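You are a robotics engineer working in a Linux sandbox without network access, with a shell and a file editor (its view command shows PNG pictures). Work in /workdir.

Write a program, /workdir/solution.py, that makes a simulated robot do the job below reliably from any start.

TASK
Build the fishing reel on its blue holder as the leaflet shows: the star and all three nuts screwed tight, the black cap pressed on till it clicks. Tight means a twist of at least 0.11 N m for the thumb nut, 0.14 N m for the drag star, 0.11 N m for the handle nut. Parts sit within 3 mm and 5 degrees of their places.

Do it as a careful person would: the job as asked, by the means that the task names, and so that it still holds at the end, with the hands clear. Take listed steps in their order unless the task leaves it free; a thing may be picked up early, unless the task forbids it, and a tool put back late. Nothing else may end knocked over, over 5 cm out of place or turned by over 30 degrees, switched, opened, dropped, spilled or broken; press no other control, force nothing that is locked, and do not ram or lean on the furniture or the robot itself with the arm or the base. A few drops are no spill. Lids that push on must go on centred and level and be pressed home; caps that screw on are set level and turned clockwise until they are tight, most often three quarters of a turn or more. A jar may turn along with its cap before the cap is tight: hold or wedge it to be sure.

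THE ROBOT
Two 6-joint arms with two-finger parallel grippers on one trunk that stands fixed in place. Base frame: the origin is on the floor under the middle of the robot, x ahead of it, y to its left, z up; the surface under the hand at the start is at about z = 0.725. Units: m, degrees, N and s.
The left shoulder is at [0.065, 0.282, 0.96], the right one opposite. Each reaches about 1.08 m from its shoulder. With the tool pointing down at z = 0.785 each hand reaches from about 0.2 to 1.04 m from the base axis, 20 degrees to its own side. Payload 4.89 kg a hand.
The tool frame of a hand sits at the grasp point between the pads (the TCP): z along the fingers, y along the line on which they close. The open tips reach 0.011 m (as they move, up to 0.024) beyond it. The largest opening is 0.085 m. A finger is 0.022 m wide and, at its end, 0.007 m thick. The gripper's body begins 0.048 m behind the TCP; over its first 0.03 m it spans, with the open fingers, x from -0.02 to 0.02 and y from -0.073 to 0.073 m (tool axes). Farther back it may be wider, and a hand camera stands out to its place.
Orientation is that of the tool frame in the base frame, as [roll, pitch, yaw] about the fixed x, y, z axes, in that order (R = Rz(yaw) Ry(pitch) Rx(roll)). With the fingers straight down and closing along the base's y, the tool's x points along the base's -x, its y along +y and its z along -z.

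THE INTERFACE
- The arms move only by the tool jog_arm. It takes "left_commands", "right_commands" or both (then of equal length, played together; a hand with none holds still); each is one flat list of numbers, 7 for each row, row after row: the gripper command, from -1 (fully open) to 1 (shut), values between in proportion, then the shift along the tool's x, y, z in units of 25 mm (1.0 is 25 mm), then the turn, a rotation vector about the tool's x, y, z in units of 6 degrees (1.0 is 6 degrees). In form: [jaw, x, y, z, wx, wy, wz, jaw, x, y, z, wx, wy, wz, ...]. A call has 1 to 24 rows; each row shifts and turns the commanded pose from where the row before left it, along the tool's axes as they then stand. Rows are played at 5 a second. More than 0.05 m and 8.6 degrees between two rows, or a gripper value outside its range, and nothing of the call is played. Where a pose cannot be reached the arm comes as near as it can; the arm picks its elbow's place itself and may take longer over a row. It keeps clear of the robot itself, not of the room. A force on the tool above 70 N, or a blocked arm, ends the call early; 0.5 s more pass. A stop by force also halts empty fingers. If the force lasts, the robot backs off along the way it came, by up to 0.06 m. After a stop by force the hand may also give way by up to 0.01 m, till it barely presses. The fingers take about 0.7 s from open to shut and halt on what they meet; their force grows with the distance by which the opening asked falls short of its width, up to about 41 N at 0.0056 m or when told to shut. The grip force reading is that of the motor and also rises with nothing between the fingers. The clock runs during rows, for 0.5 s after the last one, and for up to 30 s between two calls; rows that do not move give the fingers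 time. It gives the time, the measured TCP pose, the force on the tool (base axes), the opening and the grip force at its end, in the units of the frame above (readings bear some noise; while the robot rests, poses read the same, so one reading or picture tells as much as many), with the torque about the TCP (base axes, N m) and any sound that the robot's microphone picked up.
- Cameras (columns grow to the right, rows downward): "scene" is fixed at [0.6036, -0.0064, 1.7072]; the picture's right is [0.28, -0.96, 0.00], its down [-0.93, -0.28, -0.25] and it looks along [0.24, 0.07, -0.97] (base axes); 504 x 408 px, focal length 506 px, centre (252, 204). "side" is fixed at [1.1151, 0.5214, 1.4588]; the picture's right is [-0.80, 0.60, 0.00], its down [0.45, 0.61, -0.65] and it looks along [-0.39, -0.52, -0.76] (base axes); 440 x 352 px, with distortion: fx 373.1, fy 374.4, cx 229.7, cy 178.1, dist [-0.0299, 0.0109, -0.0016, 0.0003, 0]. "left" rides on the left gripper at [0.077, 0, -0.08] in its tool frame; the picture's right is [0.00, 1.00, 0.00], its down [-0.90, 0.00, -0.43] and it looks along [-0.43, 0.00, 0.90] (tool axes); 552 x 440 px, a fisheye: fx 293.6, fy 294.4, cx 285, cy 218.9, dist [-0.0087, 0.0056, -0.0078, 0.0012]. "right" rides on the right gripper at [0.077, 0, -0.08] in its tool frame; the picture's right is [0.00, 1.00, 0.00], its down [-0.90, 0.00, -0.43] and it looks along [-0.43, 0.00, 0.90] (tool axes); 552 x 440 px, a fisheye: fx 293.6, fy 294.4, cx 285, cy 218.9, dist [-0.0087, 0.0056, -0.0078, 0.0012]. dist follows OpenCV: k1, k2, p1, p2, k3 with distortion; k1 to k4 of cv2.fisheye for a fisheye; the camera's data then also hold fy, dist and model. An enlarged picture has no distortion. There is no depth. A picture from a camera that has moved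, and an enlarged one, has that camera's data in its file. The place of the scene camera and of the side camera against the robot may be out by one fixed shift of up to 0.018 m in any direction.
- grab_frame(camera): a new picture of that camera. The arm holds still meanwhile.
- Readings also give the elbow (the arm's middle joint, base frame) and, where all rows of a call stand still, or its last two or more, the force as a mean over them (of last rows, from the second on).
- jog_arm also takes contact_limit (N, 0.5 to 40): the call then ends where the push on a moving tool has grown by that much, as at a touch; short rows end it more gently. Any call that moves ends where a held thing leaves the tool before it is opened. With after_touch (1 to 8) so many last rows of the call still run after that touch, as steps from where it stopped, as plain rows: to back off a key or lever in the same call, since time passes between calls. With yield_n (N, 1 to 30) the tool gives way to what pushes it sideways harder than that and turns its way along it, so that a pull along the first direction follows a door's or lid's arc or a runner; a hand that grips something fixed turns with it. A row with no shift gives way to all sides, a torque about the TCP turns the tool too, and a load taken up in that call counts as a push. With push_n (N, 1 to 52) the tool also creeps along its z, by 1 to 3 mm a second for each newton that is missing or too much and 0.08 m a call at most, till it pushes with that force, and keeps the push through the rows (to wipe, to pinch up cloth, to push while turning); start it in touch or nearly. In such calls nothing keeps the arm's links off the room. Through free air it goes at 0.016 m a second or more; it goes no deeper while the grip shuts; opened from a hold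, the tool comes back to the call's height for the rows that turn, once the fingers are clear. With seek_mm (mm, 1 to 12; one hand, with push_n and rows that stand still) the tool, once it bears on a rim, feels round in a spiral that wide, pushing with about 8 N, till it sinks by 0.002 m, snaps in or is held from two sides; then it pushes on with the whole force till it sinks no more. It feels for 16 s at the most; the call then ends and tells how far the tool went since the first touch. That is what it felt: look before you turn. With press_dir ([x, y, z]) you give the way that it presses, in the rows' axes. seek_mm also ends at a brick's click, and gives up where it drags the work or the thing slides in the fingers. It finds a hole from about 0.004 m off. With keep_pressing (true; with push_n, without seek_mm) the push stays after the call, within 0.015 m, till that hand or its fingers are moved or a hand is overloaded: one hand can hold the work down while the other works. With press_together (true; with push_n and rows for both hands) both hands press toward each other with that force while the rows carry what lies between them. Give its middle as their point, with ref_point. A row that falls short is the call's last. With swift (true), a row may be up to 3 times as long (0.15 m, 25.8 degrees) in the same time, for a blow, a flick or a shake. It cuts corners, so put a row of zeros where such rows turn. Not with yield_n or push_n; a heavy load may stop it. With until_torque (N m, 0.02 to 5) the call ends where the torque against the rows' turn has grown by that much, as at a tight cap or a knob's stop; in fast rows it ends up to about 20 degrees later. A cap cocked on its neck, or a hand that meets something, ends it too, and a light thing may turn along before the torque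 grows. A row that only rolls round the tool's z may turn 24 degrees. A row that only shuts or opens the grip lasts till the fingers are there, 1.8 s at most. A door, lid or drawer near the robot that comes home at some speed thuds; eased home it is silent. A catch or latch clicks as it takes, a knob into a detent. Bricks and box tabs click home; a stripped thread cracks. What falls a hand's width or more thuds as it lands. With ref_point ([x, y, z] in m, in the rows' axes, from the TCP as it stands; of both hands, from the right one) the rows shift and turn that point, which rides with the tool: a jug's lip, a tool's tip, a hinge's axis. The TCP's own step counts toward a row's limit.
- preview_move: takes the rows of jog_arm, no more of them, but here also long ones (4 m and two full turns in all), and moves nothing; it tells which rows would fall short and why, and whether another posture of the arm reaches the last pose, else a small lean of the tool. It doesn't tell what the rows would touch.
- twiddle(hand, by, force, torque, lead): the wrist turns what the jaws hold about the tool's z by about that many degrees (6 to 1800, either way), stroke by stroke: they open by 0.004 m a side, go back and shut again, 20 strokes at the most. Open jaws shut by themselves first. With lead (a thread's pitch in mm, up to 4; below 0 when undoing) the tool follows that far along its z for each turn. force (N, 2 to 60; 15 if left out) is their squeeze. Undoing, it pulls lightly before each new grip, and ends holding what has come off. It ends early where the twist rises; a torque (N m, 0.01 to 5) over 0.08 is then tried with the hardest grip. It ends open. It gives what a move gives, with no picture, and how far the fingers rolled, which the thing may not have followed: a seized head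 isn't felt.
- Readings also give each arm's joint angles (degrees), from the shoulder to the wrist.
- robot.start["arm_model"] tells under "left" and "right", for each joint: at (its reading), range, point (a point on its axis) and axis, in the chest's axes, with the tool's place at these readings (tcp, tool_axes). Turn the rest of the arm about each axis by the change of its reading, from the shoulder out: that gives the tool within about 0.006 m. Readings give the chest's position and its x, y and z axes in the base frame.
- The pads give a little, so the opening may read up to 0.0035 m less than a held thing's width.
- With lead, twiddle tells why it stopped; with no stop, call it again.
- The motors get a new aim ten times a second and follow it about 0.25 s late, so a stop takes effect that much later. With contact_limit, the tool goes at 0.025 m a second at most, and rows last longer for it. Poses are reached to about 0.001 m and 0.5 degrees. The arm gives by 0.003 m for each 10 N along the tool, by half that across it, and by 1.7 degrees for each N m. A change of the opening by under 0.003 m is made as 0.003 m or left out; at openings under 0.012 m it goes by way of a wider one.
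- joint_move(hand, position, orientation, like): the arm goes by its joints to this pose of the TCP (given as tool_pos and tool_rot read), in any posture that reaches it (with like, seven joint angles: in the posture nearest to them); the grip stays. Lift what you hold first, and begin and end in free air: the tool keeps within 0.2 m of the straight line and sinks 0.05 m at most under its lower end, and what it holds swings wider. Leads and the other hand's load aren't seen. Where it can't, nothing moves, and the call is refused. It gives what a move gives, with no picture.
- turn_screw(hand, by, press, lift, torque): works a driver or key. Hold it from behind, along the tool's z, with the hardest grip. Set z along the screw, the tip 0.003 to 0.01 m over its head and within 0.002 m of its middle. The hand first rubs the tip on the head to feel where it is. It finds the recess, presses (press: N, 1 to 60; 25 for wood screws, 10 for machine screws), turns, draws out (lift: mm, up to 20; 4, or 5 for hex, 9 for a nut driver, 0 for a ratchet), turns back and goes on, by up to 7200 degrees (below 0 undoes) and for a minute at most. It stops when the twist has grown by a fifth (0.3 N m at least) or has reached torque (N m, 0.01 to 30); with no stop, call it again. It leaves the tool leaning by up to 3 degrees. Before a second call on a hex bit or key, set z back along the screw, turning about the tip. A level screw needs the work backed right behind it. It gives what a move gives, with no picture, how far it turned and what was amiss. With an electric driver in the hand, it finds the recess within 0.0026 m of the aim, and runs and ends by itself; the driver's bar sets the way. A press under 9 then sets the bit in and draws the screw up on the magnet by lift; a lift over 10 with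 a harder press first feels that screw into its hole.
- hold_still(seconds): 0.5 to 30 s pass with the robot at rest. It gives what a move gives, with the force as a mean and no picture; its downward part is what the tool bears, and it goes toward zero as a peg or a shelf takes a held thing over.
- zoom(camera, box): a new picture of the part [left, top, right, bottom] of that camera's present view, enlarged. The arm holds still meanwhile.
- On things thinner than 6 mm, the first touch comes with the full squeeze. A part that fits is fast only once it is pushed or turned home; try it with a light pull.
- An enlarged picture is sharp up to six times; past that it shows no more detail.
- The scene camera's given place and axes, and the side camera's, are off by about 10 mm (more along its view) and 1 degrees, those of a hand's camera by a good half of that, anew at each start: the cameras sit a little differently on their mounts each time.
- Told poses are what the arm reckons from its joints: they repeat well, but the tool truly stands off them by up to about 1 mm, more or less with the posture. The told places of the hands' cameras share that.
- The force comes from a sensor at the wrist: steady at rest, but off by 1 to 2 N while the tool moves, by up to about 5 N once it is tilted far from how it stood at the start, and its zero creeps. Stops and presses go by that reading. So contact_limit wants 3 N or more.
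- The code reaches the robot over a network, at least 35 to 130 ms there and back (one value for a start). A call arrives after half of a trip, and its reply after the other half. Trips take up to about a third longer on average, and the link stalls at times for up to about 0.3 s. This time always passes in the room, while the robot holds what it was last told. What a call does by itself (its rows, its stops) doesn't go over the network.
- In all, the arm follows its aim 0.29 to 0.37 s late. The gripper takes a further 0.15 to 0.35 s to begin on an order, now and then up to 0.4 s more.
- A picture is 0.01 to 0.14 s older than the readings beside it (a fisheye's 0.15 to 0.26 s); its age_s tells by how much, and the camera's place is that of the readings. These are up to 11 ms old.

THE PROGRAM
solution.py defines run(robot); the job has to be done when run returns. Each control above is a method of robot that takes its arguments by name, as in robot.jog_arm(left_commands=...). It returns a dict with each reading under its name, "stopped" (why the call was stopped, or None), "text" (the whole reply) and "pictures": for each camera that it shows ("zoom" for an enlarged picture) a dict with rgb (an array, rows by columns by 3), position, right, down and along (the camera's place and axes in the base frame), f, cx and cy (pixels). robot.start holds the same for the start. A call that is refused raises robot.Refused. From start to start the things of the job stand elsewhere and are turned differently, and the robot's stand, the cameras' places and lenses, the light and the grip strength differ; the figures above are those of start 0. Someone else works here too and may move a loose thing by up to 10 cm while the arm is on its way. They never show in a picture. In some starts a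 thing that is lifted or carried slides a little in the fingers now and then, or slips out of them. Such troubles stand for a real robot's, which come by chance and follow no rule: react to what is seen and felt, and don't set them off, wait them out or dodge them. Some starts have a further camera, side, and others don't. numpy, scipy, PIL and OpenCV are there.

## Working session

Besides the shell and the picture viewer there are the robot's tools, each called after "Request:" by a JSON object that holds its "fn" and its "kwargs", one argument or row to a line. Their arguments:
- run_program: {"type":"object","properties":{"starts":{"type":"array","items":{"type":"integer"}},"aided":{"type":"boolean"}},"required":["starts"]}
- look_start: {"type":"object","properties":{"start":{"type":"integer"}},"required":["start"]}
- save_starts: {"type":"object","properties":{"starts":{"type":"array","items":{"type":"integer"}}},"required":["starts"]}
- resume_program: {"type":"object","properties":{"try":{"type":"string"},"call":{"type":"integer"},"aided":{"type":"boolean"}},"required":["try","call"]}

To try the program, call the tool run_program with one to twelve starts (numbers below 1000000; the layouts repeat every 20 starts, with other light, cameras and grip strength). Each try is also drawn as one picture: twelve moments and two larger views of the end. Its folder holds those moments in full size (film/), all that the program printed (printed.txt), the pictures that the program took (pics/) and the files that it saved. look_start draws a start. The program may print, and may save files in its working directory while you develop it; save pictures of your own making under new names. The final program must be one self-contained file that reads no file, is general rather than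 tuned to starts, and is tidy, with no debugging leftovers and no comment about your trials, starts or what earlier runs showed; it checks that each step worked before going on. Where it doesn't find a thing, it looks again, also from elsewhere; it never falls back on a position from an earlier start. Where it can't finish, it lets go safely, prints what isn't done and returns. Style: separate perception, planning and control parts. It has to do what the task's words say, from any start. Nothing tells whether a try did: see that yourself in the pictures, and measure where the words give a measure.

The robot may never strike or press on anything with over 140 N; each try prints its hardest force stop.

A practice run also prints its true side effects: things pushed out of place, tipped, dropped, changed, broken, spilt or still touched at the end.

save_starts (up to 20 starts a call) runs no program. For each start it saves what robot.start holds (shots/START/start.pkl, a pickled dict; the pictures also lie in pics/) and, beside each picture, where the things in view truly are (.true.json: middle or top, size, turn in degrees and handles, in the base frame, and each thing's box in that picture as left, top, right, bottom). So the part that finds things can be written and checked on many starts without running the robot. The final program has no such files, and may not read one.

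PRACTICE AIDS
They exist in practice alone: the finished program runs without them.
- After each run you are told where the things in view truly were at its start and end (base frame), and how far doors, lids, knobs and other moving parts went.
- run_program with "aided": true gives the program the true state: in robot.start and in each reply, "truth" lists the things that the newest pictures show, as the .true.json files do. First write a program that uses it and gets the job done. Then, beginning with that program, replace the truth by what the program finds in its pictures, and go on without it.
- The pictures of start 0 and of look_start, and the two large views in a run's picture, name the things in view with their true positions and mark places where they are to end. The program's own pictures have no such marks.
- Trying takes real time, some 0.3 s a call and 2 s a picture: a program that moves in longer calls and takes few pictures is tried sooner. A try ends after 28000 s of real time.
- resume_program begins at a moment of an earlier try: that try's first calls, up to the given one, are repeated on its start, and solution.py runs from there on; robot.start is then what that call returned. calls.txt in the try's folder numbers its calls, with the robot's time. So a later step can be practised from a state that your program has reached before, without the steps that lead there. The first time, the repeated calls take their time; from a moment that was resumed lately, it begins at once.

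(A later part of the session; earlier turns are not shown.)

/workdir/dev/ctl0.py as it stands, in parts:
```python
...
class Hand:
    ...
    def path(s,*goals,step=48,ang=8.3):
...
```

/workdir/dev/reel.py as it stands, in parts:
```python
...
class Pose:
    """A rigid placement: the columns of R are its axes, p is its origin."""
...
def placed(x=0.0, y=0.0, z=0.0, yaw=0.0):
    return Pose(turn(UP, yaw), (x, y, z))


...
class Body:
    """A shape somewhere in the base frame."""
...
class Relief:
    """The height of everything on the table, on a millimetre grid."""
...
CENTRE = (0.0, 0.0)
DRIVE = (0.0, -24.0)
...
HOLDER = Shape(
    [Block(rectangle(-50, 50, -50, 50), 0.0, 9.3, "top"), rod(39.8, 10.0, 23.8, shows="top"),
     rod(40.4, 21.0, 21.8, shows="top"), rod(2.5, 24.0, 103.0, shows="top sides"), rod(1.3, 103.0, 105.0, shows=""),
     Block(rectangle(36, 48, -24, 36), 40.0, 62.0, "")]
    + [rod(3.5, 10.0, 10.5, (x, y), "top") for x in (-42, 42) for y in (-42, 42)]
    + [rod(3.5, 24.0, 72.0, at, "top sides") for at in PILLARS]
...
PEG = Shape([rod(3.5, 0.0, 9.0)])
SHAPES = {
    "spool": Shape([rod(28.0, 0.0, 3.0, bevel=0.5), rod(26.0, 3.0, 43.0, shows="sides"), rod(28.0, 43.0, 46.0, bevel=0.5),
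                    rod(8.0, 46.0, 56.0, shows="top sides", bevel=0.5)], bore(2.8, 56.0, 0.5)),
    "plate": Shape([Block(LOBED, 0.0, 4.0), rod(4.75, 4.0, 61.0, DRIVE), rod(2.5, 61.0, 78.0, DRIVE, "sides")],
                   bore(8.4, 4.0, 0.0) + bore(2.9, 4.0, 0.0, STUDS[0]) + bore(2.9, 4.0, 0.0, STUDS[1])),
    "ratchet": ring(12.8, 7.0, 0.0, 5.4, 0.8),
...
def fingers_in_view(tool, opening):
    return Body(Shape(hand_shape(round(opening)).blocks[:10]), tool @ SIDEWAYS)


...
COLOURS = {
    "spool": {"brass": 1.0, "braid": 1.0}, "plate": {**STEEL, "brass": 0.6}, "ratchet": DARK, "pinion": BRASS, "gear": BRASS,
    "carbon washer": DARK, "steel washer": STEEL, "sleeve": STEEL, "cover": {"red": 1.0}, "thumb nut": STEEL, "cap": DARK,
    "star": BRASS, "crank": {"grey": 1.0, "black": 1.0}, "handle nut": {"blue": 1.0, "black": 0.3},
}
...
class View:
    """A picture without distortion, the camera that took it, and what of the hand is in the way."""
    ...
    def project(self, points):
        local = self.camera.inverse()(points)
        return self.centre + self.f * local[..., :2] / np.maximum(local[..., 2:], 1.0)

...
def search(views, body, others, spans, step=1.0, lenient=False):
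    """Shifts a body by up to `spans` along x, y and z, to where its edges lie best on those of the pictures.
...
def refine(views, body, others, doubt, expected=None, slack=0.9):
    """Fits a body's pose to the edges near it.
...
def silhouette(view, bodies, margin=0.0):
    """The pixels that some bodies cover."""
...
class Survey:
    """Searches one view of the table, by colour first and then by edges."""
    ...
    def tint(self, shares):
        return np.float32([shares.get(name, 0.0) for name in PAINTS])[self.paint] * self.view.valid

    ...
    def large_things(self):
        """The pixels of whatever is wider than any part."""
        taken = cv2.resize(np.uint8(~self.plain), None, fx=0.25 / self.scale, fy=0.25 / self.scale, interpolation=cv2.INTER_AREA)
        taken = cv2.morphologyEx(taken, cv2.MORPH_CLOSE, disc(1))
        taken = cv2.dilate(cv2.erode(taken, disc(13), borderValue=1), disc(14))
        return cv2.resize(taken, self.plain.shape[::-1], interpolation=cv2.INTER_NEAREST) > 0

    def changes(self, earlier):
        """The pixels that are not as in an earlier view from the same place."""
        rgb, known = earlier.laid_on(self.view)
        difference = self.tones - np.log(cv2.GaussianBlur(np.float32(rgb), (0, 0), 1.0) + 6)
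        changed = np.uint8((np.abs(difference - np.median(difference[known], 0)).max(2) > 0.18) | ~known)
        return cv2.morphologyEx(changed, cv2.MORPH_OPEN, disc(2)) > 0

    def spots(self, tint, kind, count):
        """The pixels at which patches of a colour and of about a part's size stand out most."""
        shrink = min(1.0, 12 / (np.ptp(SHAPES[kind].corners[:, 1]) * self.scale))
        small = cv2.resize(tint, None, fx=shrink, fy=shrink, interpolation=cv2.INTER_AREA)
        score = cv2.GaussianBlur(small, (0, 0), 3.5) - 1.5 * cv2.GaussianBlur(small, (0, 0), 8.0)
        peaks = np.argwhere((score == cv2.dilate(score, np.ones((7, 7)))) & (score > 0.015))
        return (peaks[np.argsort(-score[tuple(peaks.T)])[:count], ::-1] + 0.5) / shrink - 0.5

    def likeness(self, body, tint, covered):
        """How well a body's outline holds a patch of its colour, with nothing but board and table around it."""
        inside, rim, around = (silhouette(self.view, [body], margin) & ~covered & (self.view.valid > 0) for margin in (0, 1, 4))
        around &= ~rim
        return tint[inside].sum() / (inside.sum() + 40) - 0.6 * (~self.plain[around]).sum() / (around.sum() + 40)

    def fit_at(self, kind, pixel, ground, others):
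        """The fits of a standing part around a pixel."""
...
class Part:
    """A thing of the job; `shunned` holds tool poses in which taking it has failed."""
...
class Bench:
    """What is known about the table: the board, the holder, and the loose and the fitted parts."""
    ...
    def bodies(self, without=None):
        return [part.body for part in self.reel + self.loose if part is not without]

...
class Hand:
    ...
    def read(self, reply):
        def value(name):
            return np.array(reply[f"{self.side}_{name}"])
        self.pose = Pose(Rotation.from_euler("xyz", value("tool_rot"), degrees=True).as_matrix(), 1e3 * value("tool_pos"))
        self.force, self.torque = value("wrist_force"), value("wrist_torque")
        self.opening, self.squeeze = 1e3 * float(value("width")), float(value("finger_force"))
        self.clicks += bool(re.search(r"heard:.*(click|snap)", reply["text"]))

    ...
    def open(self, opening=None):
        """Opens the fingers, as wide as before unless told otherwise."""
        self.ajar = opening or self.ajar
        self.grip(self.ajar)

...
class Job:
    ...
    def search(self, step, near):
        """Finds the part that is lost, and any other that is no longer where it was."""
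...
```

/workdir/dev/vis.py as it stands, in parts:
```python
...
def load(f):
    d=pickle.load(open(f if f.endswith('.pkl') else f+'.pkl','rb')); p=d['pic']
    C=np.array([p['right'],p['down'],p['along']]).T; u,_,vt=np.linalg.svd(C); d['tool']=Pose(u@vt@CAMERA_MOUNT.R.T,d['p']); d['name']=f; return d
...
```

```bash
cd /workdir; for s in 42 57; do echo == $s; awk '/^## DO/{f=($3==10)} f' runs/020_start$s/log.txt | grep -E "track|take|descend|SLID|feel|contact" | sed -E 's/views\[[^]]*\] //; s/cpu [0-9.]*//; s/\{.contact.*: ([0-9.]*)\}/c\1/; s/stopped in row.*/STOP/; s/ T\[[^]]*\]//' | cut -c1-150 | head -24; done
```

```text
== 42
     track holder s=0.84 at [790.69  -0.65 735.68] yaw -0.3 tilt 0.3 moved [ 0.08  1.35 -1.12] 0.4 
     track cover s=0.79 at [ 849.55 -149.41  735.78] yaw -165.8 tilt 0.1 moved [-0.57  1.18 -1.21] 0.1  ERR [ 0.64 -0.03 -1.22] -0.8
 430 t635 +1s r jog4 p[849.4 -149.3 792.0] r[-179.8 -0.2 109.6] F[0.3 -0.1 0.7] w26.9 g0 c6.0
     track cover s=0.84 at [ 849.46 -149.52  735.91] yaw -165.7 tilt 0.2 moved [-0.09 -0.12  0.13] 0.1  ERR [ 0.56 -0.14 -1.09] -0.7
## take cover right lean 0 cost 0.6 grasp err [-0.13 -0.08 -0.31] 0.6
 433 t638 +7s r jog7 p[849.4 -149.4 809.9] r[-179.7 -0.2 109.6] F[0.4 -0.7 -1.2] w18.0 g22 c7.0
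     track cover s=0.87 at [790.62  -0.92 900.49] yaw -0.7 tilt 0.1 moved [ 0.13 -0.17  0.08] 0.2  ERR [ 0.62 -0.42 -1.51] -0.7
 440 t651 +3s r jog10 p[790.6 -0.7 898.3] r[-179.6 -0.3 -84.8] F[0.7 -0.8 -0.3] w18.0 g22 c6.0
 445 t657 +10s r jog5 p[789.9 0.6 881.5] r[-179.6 -0.5 -84.7] F[0.3 0.3 1.5] w18.0 g22 c6.0 STOP
     track cover s=0.88 at [790.27  -3.37 825.9 ] yaw -1.3 tilt 6.3 moved [ 0.04 -3.75  0.21] 6.4  ERR [ 0.21 -1.87  3.9 ] -0.3
## SLID cover [ 3.74  0.3  -0.19] [ 0.41 -6.26 -1.06]
##  feel_round False
## descend cover False at [-0.18 -2.96 12.9 ] hand [ 1.14  3.64 12.22]
 453 t671 +27s r jog21 p[792.7 1.6 944.5] r[-179.9 0.0 -85.3] F[0.9 -0.3 -1.4] w18.0 g22 c7.0
     track cover s=0.86 at [790.22  -0.06 899.03] yaw -0.3 tilt 0.4 moved [-0.19  0.45 -0.07] 0.3  ERR [ 0.22 -0.56  0.03] -0.3
 460 t680 +3s r jog10 p[790.4 -3.2 898.0] r[-179.0 6.0 -83.6] F[0.2 0.0 0.1] w18.0 g22 c6.0
 465 t685 +12s r jog5 p[790.8 -2.8 884.5] r[-179.0 5.9 -83.6] F[0.3 0.0 0.9] w18.0 g22 c6.0 STOP
     track cover s=0.85 at [790.75  -0.81 828.84] yaw -1.0 tilt 2.0 moved [ 0.48 -0.87 -0.21] 2.0  ERR [ 0.69 -0.31  0.84] -0.0
##  feel_round True
 473 t695 +20s r jog3 p[791.5 -1.5 880.0] r[-179.1 5.8 -83.9] F[0.6 -1.2 -1.6] w18.0 g22 c6.0 STOP
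     track cover s=0.86 at [791.44   3.26 825.19] yaw -2.3 tilt 3.8 moved [-0.72  2.89  0.75] 5.7  ERR [0.32 0.76 3.19] -0.3
## SLID cover [-3.01  0.41 -0.45] [ 0.68  5.54 -1.13]
##  feel_round False
## descend cover False at [ 0.99  3.66 12.19] hand [ 2.12  1.69 11.5 ]
== 57
     track holder s=0.74 at [840.31 -99.75 736.22] yaw -0.5 tilt 0.1 moved [0.1  0.12 0.25] 0.1 
     track cover s=0.77 at [ 904.4  -223.04  736.7 ] yaw 16.6 tilt 0.1 moved [ 1.05  0.22 -0.29] 0.2  ERR [ 0.42 -0.39 -0.3 ] -0.4
 446 t648 +1s r jog4 p[904.6 -222.8 792.9] r[-179.8 0.0 111.9] F[-1.7 -1.4 0.8] w27.5 g0 c6.0
     track cover s=0.82 at [ 904.71 -222.79  736.63] yaw 16.5 tilt 0.1 moved [ 0.31  0.26 -0.08] 0.1  ERR [ 0.73 -0.13 -0.37] -0.5
## take cover right lean 0 cost 0.6 grasp err [-0.1   0.11  0.17] 0.5
 449 t652 +7s r jog7 p[904.8 -222.7 811.4] r[-179.8 0.0 111.9] F[-1.8 -0.5 -1.2] w18.0 g36 c7.0
     track cover s=0.87 at [ 840.18 -100.44  900.35] yaw -0.5 tilt 0.2 moved [-0.03 -0.04 -0.08] 0.0  ERR [0.18 0.06 0.35] -0.5
 456 t662 +3s r jog10 p[839.9 -99.3 899.0] r[-179.3 -0.2 95.0] F[-1.2 -0.2 -0.9] w18.0 g36 c6.0
 461 t668 +11s r jog5 p[840.1 -98.4 883.3] r[180.0 0.0 95.1] F[-1.7 1.5 0.8] w18.0 g36 c6.0 STOP
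     track cover s=0.37 at [840.43 -98.58 826.69] yaw -1.4 tilt 0.2 moved [ 0.07 -0.13 -0.05] 1.0  ERR [0.37 1.92 4.69] -0.4
##  feel_round True
 469 t678 +14s r jog3 p[841.2 -98.6 881.4] r[-179.4 0.6 94.6] F[-4.2 -1.4 1.2] w18.0 g36 c6.0 STOP
     track cover s=0.38 at [840.99 -99.   824.78] yaw -2.0 tilt 0.6 moved [-0.02  0.08 -0.07] 1.2  ERR [0.87 1.5  4.78] -0.0
##  feel_round False
## descend cover False at [ 0.71  0.58 11.85] hand [ 0.99  1.4  11.55]
 477 t692 +35s r jog23 p[843.2 -95.5 947.4] r[179.9 0.1 93.7] F[-1.2 -0.6 -1.0] w18.0 g36 c7.0
     track cover s=0.86 at [ 839.91 -103.58  900.83] yaw -1.3 tilt 7.8 moved [-0.6  -4.02  0.58] 7.5  ERR [-0.15 -3.08  5.83] -0.3
## SLID cover [-3.95 -0.95 -0.54] [-1.53  7.27 -0.75]
 484 t701 +4s r jog11 p[840.6 -102.6 899.1] r[178.6 -7.3 95.7] F[-1.0 -1.0 -1.3] w18.0 g36 c6.0
 489 t706 +8s r jog5 p[839.9 -103.1 885.7] r[178.4 -6.8 95.7] F[-1.9 -0.3 0.8] w18.0 g36 c6.0 STOP
     track cover s=0.73 at [ 840.69 -100.7   829.74] yaw -1.4 tilt 0.8 moved [ 0.18 -0.31  0.03] 0.9  ERR [ 0.63 -0.2   1.74] -0.4
##  feel_round True
 495 t713 +13s r jog4 p[839.1 -102.7 881.0] r[178.4 -7.0 96.8] F[2.0 0.3 -2.2] w17.6 g36 c6.0 STOP
     track cover s=0.82 at [839.95 -99.97 825.02] yaw -1.0 tilt 0.7 moved [0.23 0.02 0.07] 0.7  ERR [-0.05 -0.47  1.02] -1.0
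```

```bash
cd /workdir; for s in 40 42 44 45 47 49 51 57 59; do python3 - $s <<'E'
import sys,re
L=open(f'runs/020_start{sys.argv[1]}/log.txt').read().split('\n')
i=max(k for k,l in enumerate(L) if l.startswith('## DO 10')); j=min(k for k,l in enumerate(L) if l.startswith('## DO 11')); L=L[i:j]
h=[l for l in L if 'track holder' in l][-1]; k=[n for n,l in enumerate(L) if 'take cover' in l][-1]; L=L[k:]
c=[n for n,l in enumerate(L) if 'track cover' in l]
f=lambda l:re.search(r'p\[.*?\] r\[.*?\]',l)[0]
print(sys.argv[1],'holder',re.search(r'at (.*) moved',h)[1],'|',L[0][8:30]); print('    held',re.search(r'at (.*) moved',L[c[0]])[1],f(L[c[0]-2]))
J=[l for l in L[c[0]:c[1]] if ' jog' in l]; k=[n for n,l in enumerate(J) if 'contact' in l][-1]; print('    pre ',f(J[k-1]),'end',f(J[k]))
E
done
```

```text
40 holder [840.16  50.71 735.32] yaw -0.1 tilt 0.1 | cover right lean 12 co
    held [840.28  51.02 899.25] yaw -0.3 tilt 0.2 p[839.2 48.8 957.1] r[-179.7 11.7 -110.4]
    pre  p[839.3 47.9 891.9] r[179.8 11.6 -110.5] end p[838.7 48.1 878.3] r[179.8 11.6 -110.5]
42 holder [790.69  -0.65 735.68] yaw -0.3 tilt 0.3 | cover right lean 0 cos
    held [790.62  -0.92 900.49] yaw -0.7 tilt 0.1 p[790.3 -0.9 956.4] r[-179.6 -0.3 -85.3]
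    pre  p[790.1 0.2 890.8] r[-179.6 -0.3 -84.8] end p[789.9 0.6 881.5] r[-179.6 -0.5 -84.7]
44 holder [790.75  99.69 736.28] yaw -0.3 tilt 0.1 | cover right lean 12 co
    held [791.22  99.07 899.71] yaw -0.7 tilt 0.2 p[791.2 96.4 958.3] r[179.8 11.8 -90.8]
    pre  p[790.6 96.5 892.8] r[179.4 11.7 -90.7] end p[791.0 96.9 871.6] r[179.4 11.7 -90.7]
45 holder [790.4    0.6  735.73] yaw -0.1 tilt 0.1 | cover right lean 0 cos
    held [791.82   0.79 899.92] yaw -0.1 tilt 0.2 p[792.2 1.1 957.0] r[179.6 0.2 -84.8]
    pre  p[790.7 0.5 891.8] r[179.9 0.3 -84.8] end p[790.7 2.4 883.7] r[-180.0 0.4 -84.7]
47 holder [ 889.88 -100.13  736.16] yaw 0.1 tilt 0.1 | cover right lean 12 co
    held [ 888.93 -100.19  899.09] yaw 0.1 tilt 0.1 p[888.8 -103.3 957.5] r[179.8 12.0 -95.2]
    pre  p[890.5 -102.7 893.4] r[179.7 12.0 -95.2] end p[890.4 -102.5 870.9] r[179.7 12.0 -95.2]
49 holder [789.62   0.69 735.26] yaw -0.0 tilt 0.0 | cover right lean 0 cos
    held [789.23   0.18 900.21] yaw 0.0 tilt 0.4 p[789.6 -0.1 956.1] r[179.6 0.1 -89.9]
    pre  p[789.5 1.7 890.4] r[179.7 -0.6 -89.9] end p[789.3 1.4 868.0] r[179.7 -0.6 -89.9]
51 holder [790.68 -49.49 736.17] yaw 0.2 tilt 0.0 | cover right lean 0 cos
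    held [791.32 -49.22 900.08] yaw 0.3 tilt 0.3 p[790.8 -48.9 956.5] r[-179.7 -0.4 -89.6]
    pre  p[789.9 -49.7 890.9] r[-180.0 -0.4 -90.0] end p[790.4 -48.4 884.9] r[-179.9 -0.2 -90.0]
57 holder [840.31 -99.75 736.22] yaw -0.5 tilt 0.1 | cover right lean 0 cos
    held [ 840.18 -100.44  900.35] yaw -0.5 tilt 0.2 p[839.9 -100.3 956.9] r[180.0 0.1 95.0]
    pre  p[840.1 -99.3 890.7] r[180.0 0.1 95.0] end p[840.1 -98.4 883.3] r[180.0 0.0 95.1]
59 holder [789.9   49.99 736.07] yaw -0.1 tilt 0.0 | cover right lean 0 cos
    held [789.62  49.95 899.66] yaw -0.4 tilt 0.2 p[789.5 50.3 956.4] r[-179.7 -0.2 -90.2]
    pre  p[790.4 50.4 891.6] r[-179.7 -0.2 -90.1] end p[790.3 50.7 869.5] r[-179.7 -0.2 -90.2]
```

```bash
cd /workdir/dev; cat vis.py | head -40; cat > t_sleeve.py <<'E'
from vis import *
import re,glob
for s in (40,42,44,45,47,49,51,57,59):
    d=f'/workdir/runs/020_start{s}'; F=[]; f=open(d+'/fits.pk','rb')
    while True:
        try: F.append(pickle.load(f))
        except EOFError: break
    L=open(d+'/log.txt').read().split('\n'); j=min(k for k,l in enumerate(L) if l.startswith('## DO 11')); h=[l for l in L[:j] if 'track holder' in l][-1]; ns=eval(re.search(r'views(\[.*?\])',h)[1])
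    k,_,sup,R,p,oth=[x for x in F if x[1]==ns][0]; H=Body(HOLDER,Pose(R,p)); oth=[Body(SHAPES[k],Pose(R,p)) for k,R,p in oth if k in SHAPES]; V=[load(f'{d}/v/{n:04d}.pk') for n in ns]
    out=''
    for kind in('sleeve','plate'):
        sl=[b for b in oth if b.shape is SHAPES[kind]][0]; rest=[H]+[b for b in oth if b is not sl]; at=DRIVE if kind=='sleeve' else CENTRE
        su,b=refine(V,sl,rest,(0.7,0.7,0.3,0.15,0.15,0.5)); nom=placed(*H.pose.p,H.pose.yaw)((*DRIVE,0))
        out+=f' {kind} {su:.2f} {(b.pose((0,0,20) if kind=="sleeve" else (*DRIVE,48))-nom).round(2)}'
    print(s,out,'studs',(H.pose((0,5.9,115))-placed(*H.pose.p,H.pose.yaw)((0,5.9,115)))[:2].round(2))
E
python3 t_sleeve.py
```

```text
import sys,pickle,glob,os,time; sys.path.insert(0,'/workdir/dev')
from reel import *
np.set_printoptions(suppress=True,precision=2,linewidth=200)
NAME={'braid spool':'spool','drive plate':'plate','pinion':'pinion','ratchet wheel':'ratchet','main gear':'gear','carbon washer':'carbon washer','steel washer':'steel washer','spacer sleeve':'sleeve','side cover':'cover','crank handle':'crank','thumb nut':'thumb nut','spool cap':'cap','drag star':'star'}
def load(f):
    d=pickle.load(open(f if f.endswith('.pkl') else f+'.pkl','rb')); p=d['pic']
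    C=np.array([p['right'],p['down'],p['along']]).T; u,_,vt=np.linalg.svd(C); d['tool']=Pose(u@vt@CAMERA_MOUNT.R.T,d['p']); d['name']=f; return d
def view(d,M=CAMERA_MOUNT):
    p=d['pic']; return View(p['rgb'],p['f'],(p['cx'],p['cy']),d['tool']@M,[fingers_in_view(d['tool'],d['width'])])
def truth(tr):
    tr=tr['things'] if isinstance(tr,dict) else tr or []; out=[]
    for t in tr:
        k=NAME[t['name']]; T=placed(t['centre'][0]*1e3,t['centre'][1]*1e3,t['foot_top_z'][0]*1e3,t['yaw']+90)
        if k in('plate','cover'): T=T@placed(0,3.5,0)
        out.append((k,T,t))
    return out
def draw(v,bodies,others=(),size=552,crop=None,up=1,col=(0,255,0),text=''):
    im=np.ascontiguousarray(v.rgb[...,::-1]); o=np.zeros(2)
    if crop is not None:
        c=v.project(crop[0]); h=crop[1]*v.scale(crop[0])/2; s=size/(2*h); o=c-h
    else: s=size/max(im.shape[:2])
    im=cv2.warpAffine(im,np.array([[s,0,-o[0]*s],[0,s,-o[1]*s]]),(size,size),flags=cv2.INTER_CUBIC)
    for b in bodies:
        c=Contour(v,b,[x for x in list(others)+list(bodies) if x is not b])
        for u in (c.pixels-o)*s: cv2.circle(im,(int(u[0]*16),int(u[1]*16)),14,col,-1,cv2.LINE_AA,4)
    im=np.ascontiguousarray(im[::-1,::-1]); cv2.putText(im,text,(3,14),0,0.5,(0,255,255),1); return im
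def sheet(ims,cols,f='/workdir/tmp/m.png'):
    ims=list(ims)+[np.zeros_like(ims[0])]*(-len(ims)%cols)
    cv2.imwrite(f,np.vstack([np.hstack(ims[i:i+cols]) for i in range(0,len(ims),cols)]))
def delta(q): return CAMERA_MOUNT@Pose(Rotation.from_rotvec(q[3:6]/1e3).as_matrix(),q[:3])
def washer_mount(run,side,verbose=False):
    f=f'{run}/mount_{side}.pk'
    if os.path.exists(f) and not verbose: return delta(pickle.load(open(f,'rb')))
    ds=[load(f'{run}/c_{side}_{i}') for i in range(5)]
    W=min((T for k,T,_ in truth(ds[0]['truth']) if k=='carbon washer'),key=lambda T:T.p[1]).p; W=np.array([*np.round(W[:2]/2)*2,745.0])
    q=np.zeros(6)
    for it in range(2):
        obs=[]
        for d in ds:
            v=view(d,delta(q)); b=Body(SHAPES['carbon washer'],placed(*W))Traceback (most recent call last):
  File "/workdir/dev/t_sleeve.py", line 9, in <module>
    k,_,sup,R,p,oth=[x for x in F if x[1]==ns][0]; H=Body(HOLDER,Pose(R,p)); oth=[Body(SHAPES[k],Pose(R,p)) for k,R,p in oth if k in SHAPES]; V=[load(f'{d}/v/{n:04d}.pk') for n in ns]
                                                                                                                                                 ~~~~^^^^^^^^^^^^^^^^^^^^^
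  File "/workdir/dev/vis.py", line 6, in load
    d=pickle.load(open(f if f.endswith('.pkl') else f+'.pkl','rb')); p=d['pic']
                  ~~~~^^^^^^^^^^^^^^^^^^^^^^^^^^^^^^^^^^^^^^^^^^^^
FileNotFoundError: [Errno 2] No such file or directory: '/workdir/runs/020_start40/v/0454.pk.pkl'
```

```bash
cd /workdir/dev; cat >> vis.py <<'E'
def pkview(d,n):
    x=pickle.load(open(f'{d}/v/{n:04d}.pk','rb')); rgb=cv2.imdecode(x['png'],1)
    return View(rgb,x['f'],x['centre'],Pose(*x['camera']),[fingers_in_view(Pose(*x['tool']),x['width'])] if x['tool'] else [],valid=None if x['tool'] else np.uint8(rgb.max(2)>0))
def pks(f):
    f=open(f,'rb'); out=[]
    while True:
        try: out.append(pickle.load(f))
        except EOFError: return out
def bench_of(f):
    d=pickle.load(open(f,'rb')); B=Bench(Pose(*d['board'])); mk=lambda k,R,p:Part(k,Body(SHAPES.get(k,HOLDER),Pose(R,p)))
    B.holder=mk(*d['holder']); B.loose=[mk(*a) for a in d['loose']]; B.fitted=[mk(*a) for a in d['fitted']]; B.pegs=[Body(PEG,placed(*p)) for p in d['pegs']]; B.ground=Relief(np.float32(cv2.imdecode(d['ground'],-1))/10)
    b=pickle.load(open(sorted(glob.glob(os.path.dirname(f)+'/state_*_0.pk'))[0],'rb')).get('backdrop')
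    if b: B.backdrop=View(cv2.imdecode(b['png'],1),b['f'],b['centre'],Pose(*b['camera']),valid=cv2.imdecode(b['valid'],-1))
    return B
E
sed -i "s|load(f'{d}/v/{n:04d}.pk')|pkview(d,n)|" t_sleeve.py; python3 t_sleeve.py
```

```text
40  sleeve 0.74 [ -0.71  -0.28 121.39] plate 0.78 [ -0.77   0.32 120.69] studs [-0.13 -0.1 ]
42  sleeve 0.78 [  0.21  -0.71 121.28] plate 0.77 [  0.25  -0.43 121.23] studs [-0.37  0.37]
44  sleeve 0.73 [  0.32   0.24 121.11] plate 0.71 [  0.21   0.08 120.8 ] studs [-0.15 -0.04]
45  sleeve 0.79 [  1.4   -0.02 121.32] plate 0.78 [  1.    -0.1  120.92] studs [-0.05  0.1 ]
47  sleeve 0.76 [  1.17  -0.24 121.16] plate 0.77 [  1.14   0.05 120.84] studs [0.03 0.2 ]
49  sleeve 0.76 [ -0.3    0.69 121.54] plate 0.78 [ -0.28   0.48 121.  ] studs [ 0.04 -0.02]
51  sleeve 0.76 [ -0.08  -0.12 120.72] plate 0.77 [  0.11  -0.16 120.99] studs [ 0.05 -0.04]
57  sleeve 0.64 [  0.88  -0.26 121.03] plate 0.77 [  0.61  -0.19 120.76] studs [-0.01  0.13]
59  sleeve 0.78 [ -0.07  -0.14 121.14] plate 0.78 [ -0.32  -0.06 120.76] studs [-0.05 -0.01]
```

```bash
cd /workdir/dev; sed -i "s|.round(2)}'$|.round(2)}'+(f' o{(b.pose.p-H.pose.p)[:2].round(2)} yaw {b.pose.yaw-H.pose.yaw:.1f} z{b.pose.R[:2,2].round(3)}' if kind=='plate' else '')|" t_sleeve.py; python3 t_sleeve.py | cut -c1-140
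```

```text
40  sleeve 0.74 [ -0.71  -0.28 121.39] plate 0.78 [ -0.77   0.32 120.69] o[-0.7   0.41] yaw -0.1 z[-0. -0.] studs [-0.13 -0.1 ]
42  sleeve 0.78 [  0.21  -0.71 121.28] plate 0.77 [  0.25  -0.43 121.23] o[ 0.31 -0.62] yaw 0.2 z[-0.  0.] studs [-0.37  0.37]
44  sleeve 0.73 [  0.32   0.24 121.11] plate 0.71 [  0.21   0.08 120.8 ] o[0.27 0.08] yaw 0.0 z[-0. -0.] studs [-0.15 -0.04]
45  sleeve 0.79 [  1.4   -0.02 121.32] plate 0.78 [  1.    -0.1  120.92] o[ 0.64 -0.11] yaw 0.8 z[0. 0.] studs [-0.05  0.1 ]
47  sleeve 0.76 [  1.17  -0.24 121.16] plate 0.77 [  1.14   0.05 120.84] o[ 0.72 -0.05] yaw 0.9 z[0. 0.] studs [0.03 0.2 ]
49  sleeve 0.76 [ -0.3    0.69 121.54] plate 0.78 [ -0.28   0.48 121.  ] o[-0.33  0.47] yaw 0.0 z[0. 0.] studs [ 0.04 -0.02]
51  sleeve 0.76 [ -0.08  -0.12 120.72] plate 0.77 [  0.11  -0.16 120.99] o[ 0.31 -0.14] yaw -0.6 z[ 0. -0.] studs [ 0.05 -0.04]
57  sleeve 0.64 [  0.88  -0.26 121.03] plate 0.77 [  0.61  -0.19 120.76] o[ 0.45 -0.25] yaw 0.2 z[0. 0.] studs [-0.01  0.13]
59  sleeve 0.78 [ -0.07  -0.14 121.14] plate 0.78 [ -0.32  -0.06 120.76] o[-0.33 -0.03] yaw 0.0 z[ 0. -0.] studs [-0.05 -0.01]
```

```bash
cd /workdir/dev; cat > t_stray.py <<'E'
from vis import *
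import re
for d in sys.argv[1:]:
  for f in sorted(glob.glob(d+'/state_*_search.pk'))[:2]:
    B=bench_of(f); n0=int(os.path.basename(f).split('_')[1]); n=min(int(os.path.basename(x)[:4]) for x in glob.glob(d+'/v/*.pk') if int(os.path.basename(x)[:4])>n0); v=pkview(d,n); S=Survey(v,B.board); out=''
    for part in B.loose:
        others=B.bodies(part); su,body=refine([v],part.body,others,(1.0,1.0,0.2,0.3,0.3,2.0)); lk=S.likeness(body,S.tint(COLOURS[part.kind]),silhouette(v,others))
        if su*lk<0.3: out+=f'{part.kind} {su:.2f} {lk:.2f} | '
    print(d[-2:],n,out)
    if d.endswith('51') and n<500:
        a=np.ascontiguousarray(v.rgb[...,::-1]); ch=S.changes(B.backdrop); a[ch]=a[ch]//2+np.uint8((127,0,127)); cv2.imwrite('/workdir/tmp/m.png',cv2.resize(a[::-1,::-1],None,fx=0.7,fy=0.7,interpolation=cv2.INTER_AREA))
E
python3 t_stray.py ../runs/020_start{45,51,54,57,59}
```

```text
45 454 sleeve 0.02 0.00 | 
51 486 
51 1157 star 0.00 -0.31 | 
54 105 spool 0.03 0.00 | 
54 131 spool 0.68 0.24 | 
57 1326 
59 207 pinion 0.05 -0.00 | 
```

View /workdir/tmp/m.png

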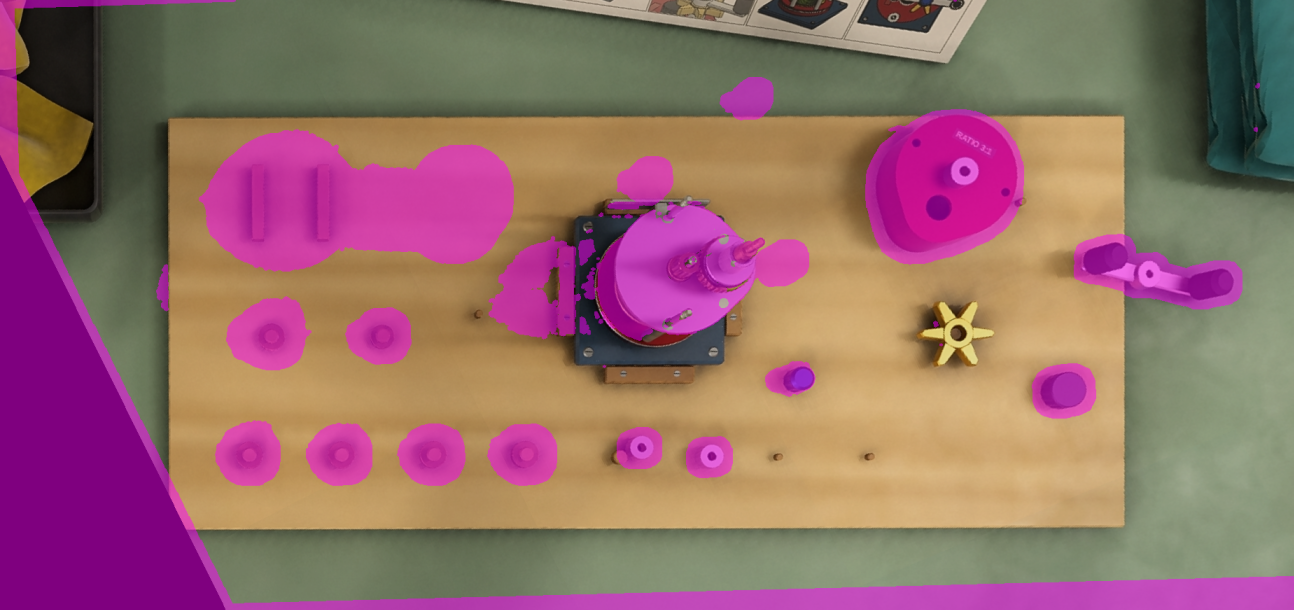

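```bash
cd /workdir/dev; for s in 40 42 44 45 47 49 51 54 57 59; do echo $s $(grep '## survey' ../runs/020_start$s/log.txt | grep -o 'missing.*'); done; cat > t_sv.py <<'E'
from vis import *
d=sys.argv[1]; kind=sys.argv[2]; f=sorted(glob.glob(d+'/state_*_0.pk'))[0]; B=bench_of(f); v=B.backdrop; v=View(v.rgb,v.f,v.centre,v.camera,valid=np.uint8(v.rgb.max(2)>0)); S=Survey(v,B.board)
known=[b.body for b in B.loose if b.kind!=kind]+[B.holder.body,B.nest]; covered=silhouette(v,known,0.8); tint=S.tint(COLOURS[kind])*~covered; G=Bench(B.board.pose).ground
for px in S.spots(tint*~S.large_things(),kind,5):
    for su,b in S.fit_at(kind,px,G,known): print(px.round(),f'{su:.2f} {S.likeness(b,tint,covered):.2f}',b.pose.p.round(),round(b.pose.tilt),round(b.pose.yaw))
x,y=np.int32(v.project(np.array(list(map(float,sys.argv[3:6])))))
pal=np.uint8([(90,160,210),(100,140,100),(150,150,150),(0,0,0),(0,200,255),(0,255,128),(0,0,255),(255,0,0)])
cv2.imwrite('/workdir/tmp/m.png',cv2.resize(np.hstack([v.rgb[y-80:y+80,x-80:x+80,::-1],pal[S.paint[y-80:y+80,x-80:x+80]]]),None,fx=2,fy=2))
E
python3 t_sv.py ../runs/020_start51 star 760 -255 745 | head -12
```

```text
40 missing []
42 missing []
44 missing []
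45 missing []
47 missing []
49 missing []
51 missing ['star']
54 missing []
57 missing []
59 missing []
[542. 360.] 0.74 0.18 [ 761. -255.  741.] 0 0
[542. 360.] 0.74 0.18 [ 761. -255.  741.] 0 60
[542. 360.] 0.73 0.18 [ 761. -255.  741.] 0 0
```

View /workdir/tmp/m.png

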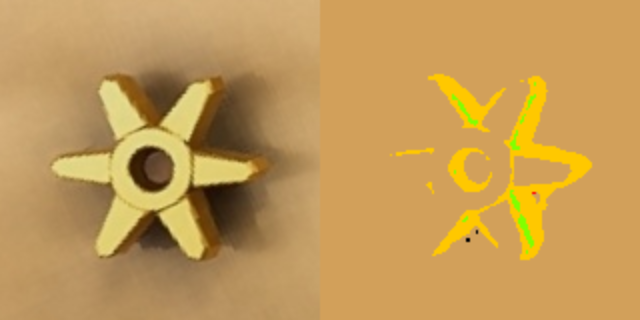

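```bash
cd /workdir/dev; cat >> t_sv.py <<'E'
wood=silhouette(v,[B.board]); med=np.median(S.tones[wood],0)
for dx,dy in((-38,2),(-16,-28),(10,-30),(-10,2),(28,2),(-60,-60),(60,60)):
    r,g,b=S.tones[y+dy,x+dx]-med; print(np.round([r-g,b-g,g],2))
t=S.tones[wood&S.plain]-med; print(np.percentile(np.c_[t[:,0]-t[:,1],t[:,2]-t[:,1],t[:,1]],[0.2,2,50,98,99.8],axis=0))
E
python3 t_sv.py ../runs/020_start51 star 760 -255 745 | tail -12; grep -B14 -m1 "nothing is between" ../runs/020_start54/log.txt | cut -c1-150; python3 - <<'E'
from vis import *
d='/workdir/runs/020_start54'; a=cv2.resize(pkview(d,105).rgb[::-1,::-1,::-1],None,fx=0.55,fy=0.55,interpolation=cv2.INTER_AREA); b=cv2.resize(cv2.imread(glob.glob(d+'/o/0111_any*')[0]),(a.shape[0],)*2)
cv2.imwrite('/workdir/tmp/m.png',np.hstack([a,b]))
E
```

```text
[-0.17 -0.03  0.44]
[-0.14 -0.06  0.36]
[-0.15 -0.01  0.32]
[ 0.31 -0.57 -1.37]
[-0.15 -0.13  0.42]
[-0.03  0.05  0.19]
[-0.03 -0.    0.15]
[[-0.14 -0.13 -0.56]
 [-0.06 -0.1  -0.41]
 [-0.01 -0.01  0.07]
 [ 0.06  0.09  0.27]
 [ 0.13  0.13  0.29]]
     track spool views[71, 74] s=0.76 at [955.01 174.79 736.43] yaw -0.3 tilt 0.1 moved [-1.19 -0.37 -0.57] 0.1 cpu 0.3 ERR [ 0.01 -0.21 -0.57] -0.3
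  75 t114 +2s l jog3 p[954.0 174.5 813.1] r[-179.8 6.2 169.8] F[0.0 0.3 0.2] T[-0.03 0.0 -0.03] w64.3 g0 
  76 t115 +1s l jog1 p[954.1 174.8 813.0] r[-179.7 6.2 169.8] F[-0.1 0.7 0.2] T[-0.09 -0.02 -0.03] w64.3 g0 
  77 t116 +1s l jog2 p[954.0 174.6 812.8] r[179.9 5.8 169.7] F[-0.8 0.3 0.1] T[-0.04 -0.12 -0.03] w64.3 g0 
  78 t117 +1s l jog2 p[954.3 174.6 811.0] r[179.9 5.9 169.7] F[0.2 0.1 0.0] T[-0.01 0.02 -0.02] w64.3 g0 
  79 t118 +1s l jog2 p[954.4 175.1 808.1] r[-179.8 6.2 169.8] F[0.1 0.1 0.3] T[-0.01 0.0 -0.02] w64.3 g0 
  80 t120 +1s l jog5 p[954.6 174.9 787.3] r[-179.7 6.2 169.8] F[0.0 0.6 0.4] T[-0.08 -0.01 -0.01] w64.3 g0 {'contact_limit': 6.0}
  81 t122 +5s l jog1 p[954.6 175.0 787.3] r[-179.7 6.2 169.8] F[-0.5 0.9 1.2] T[-0.11 0.01 -0.03] w55.2 g32 
  82 zoom left
     track spool views[82] s=0.78 at [955.09 174.95 736.35] yaw -0.4 tilt 0.0 moved [ 0.08  0.16 -0.08] 0.1 cpu 0.1 ERR [ 0.09 -0.05 -0.65] -0.4
## take spool left lean 6 cost 1.2 grasp err [ 0.35 -0.13 -0.11] 0.4
  83 t124 +4s l jog7 p[954.4 175.4 805.7] r[-179.7 6.2 169.8] F[0.4 -0.1 -2.0] T[0.0 0.02 -0.03] w55.2 g32 {'contact_limit': 7.0}
  84 t126 +3s l jog9 p[904.7 78.6 914.3] r[179.8 6.3 177.2] F[-0.4 0.1 -0.1] T[-0.02 -0.06 -0.03] w0.0 g0  heard: thud stopped in row 7 (left hand): t
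  85 t127 +1s l jog3 p[904.8 78.9 914.1] r[179.8 6.3 177.2] F[0.4 0.3 -0.3] T[-0.05 0.03 -0.02] w0.0 g25 
## Step 1, spool: nothing is between the fingers
```

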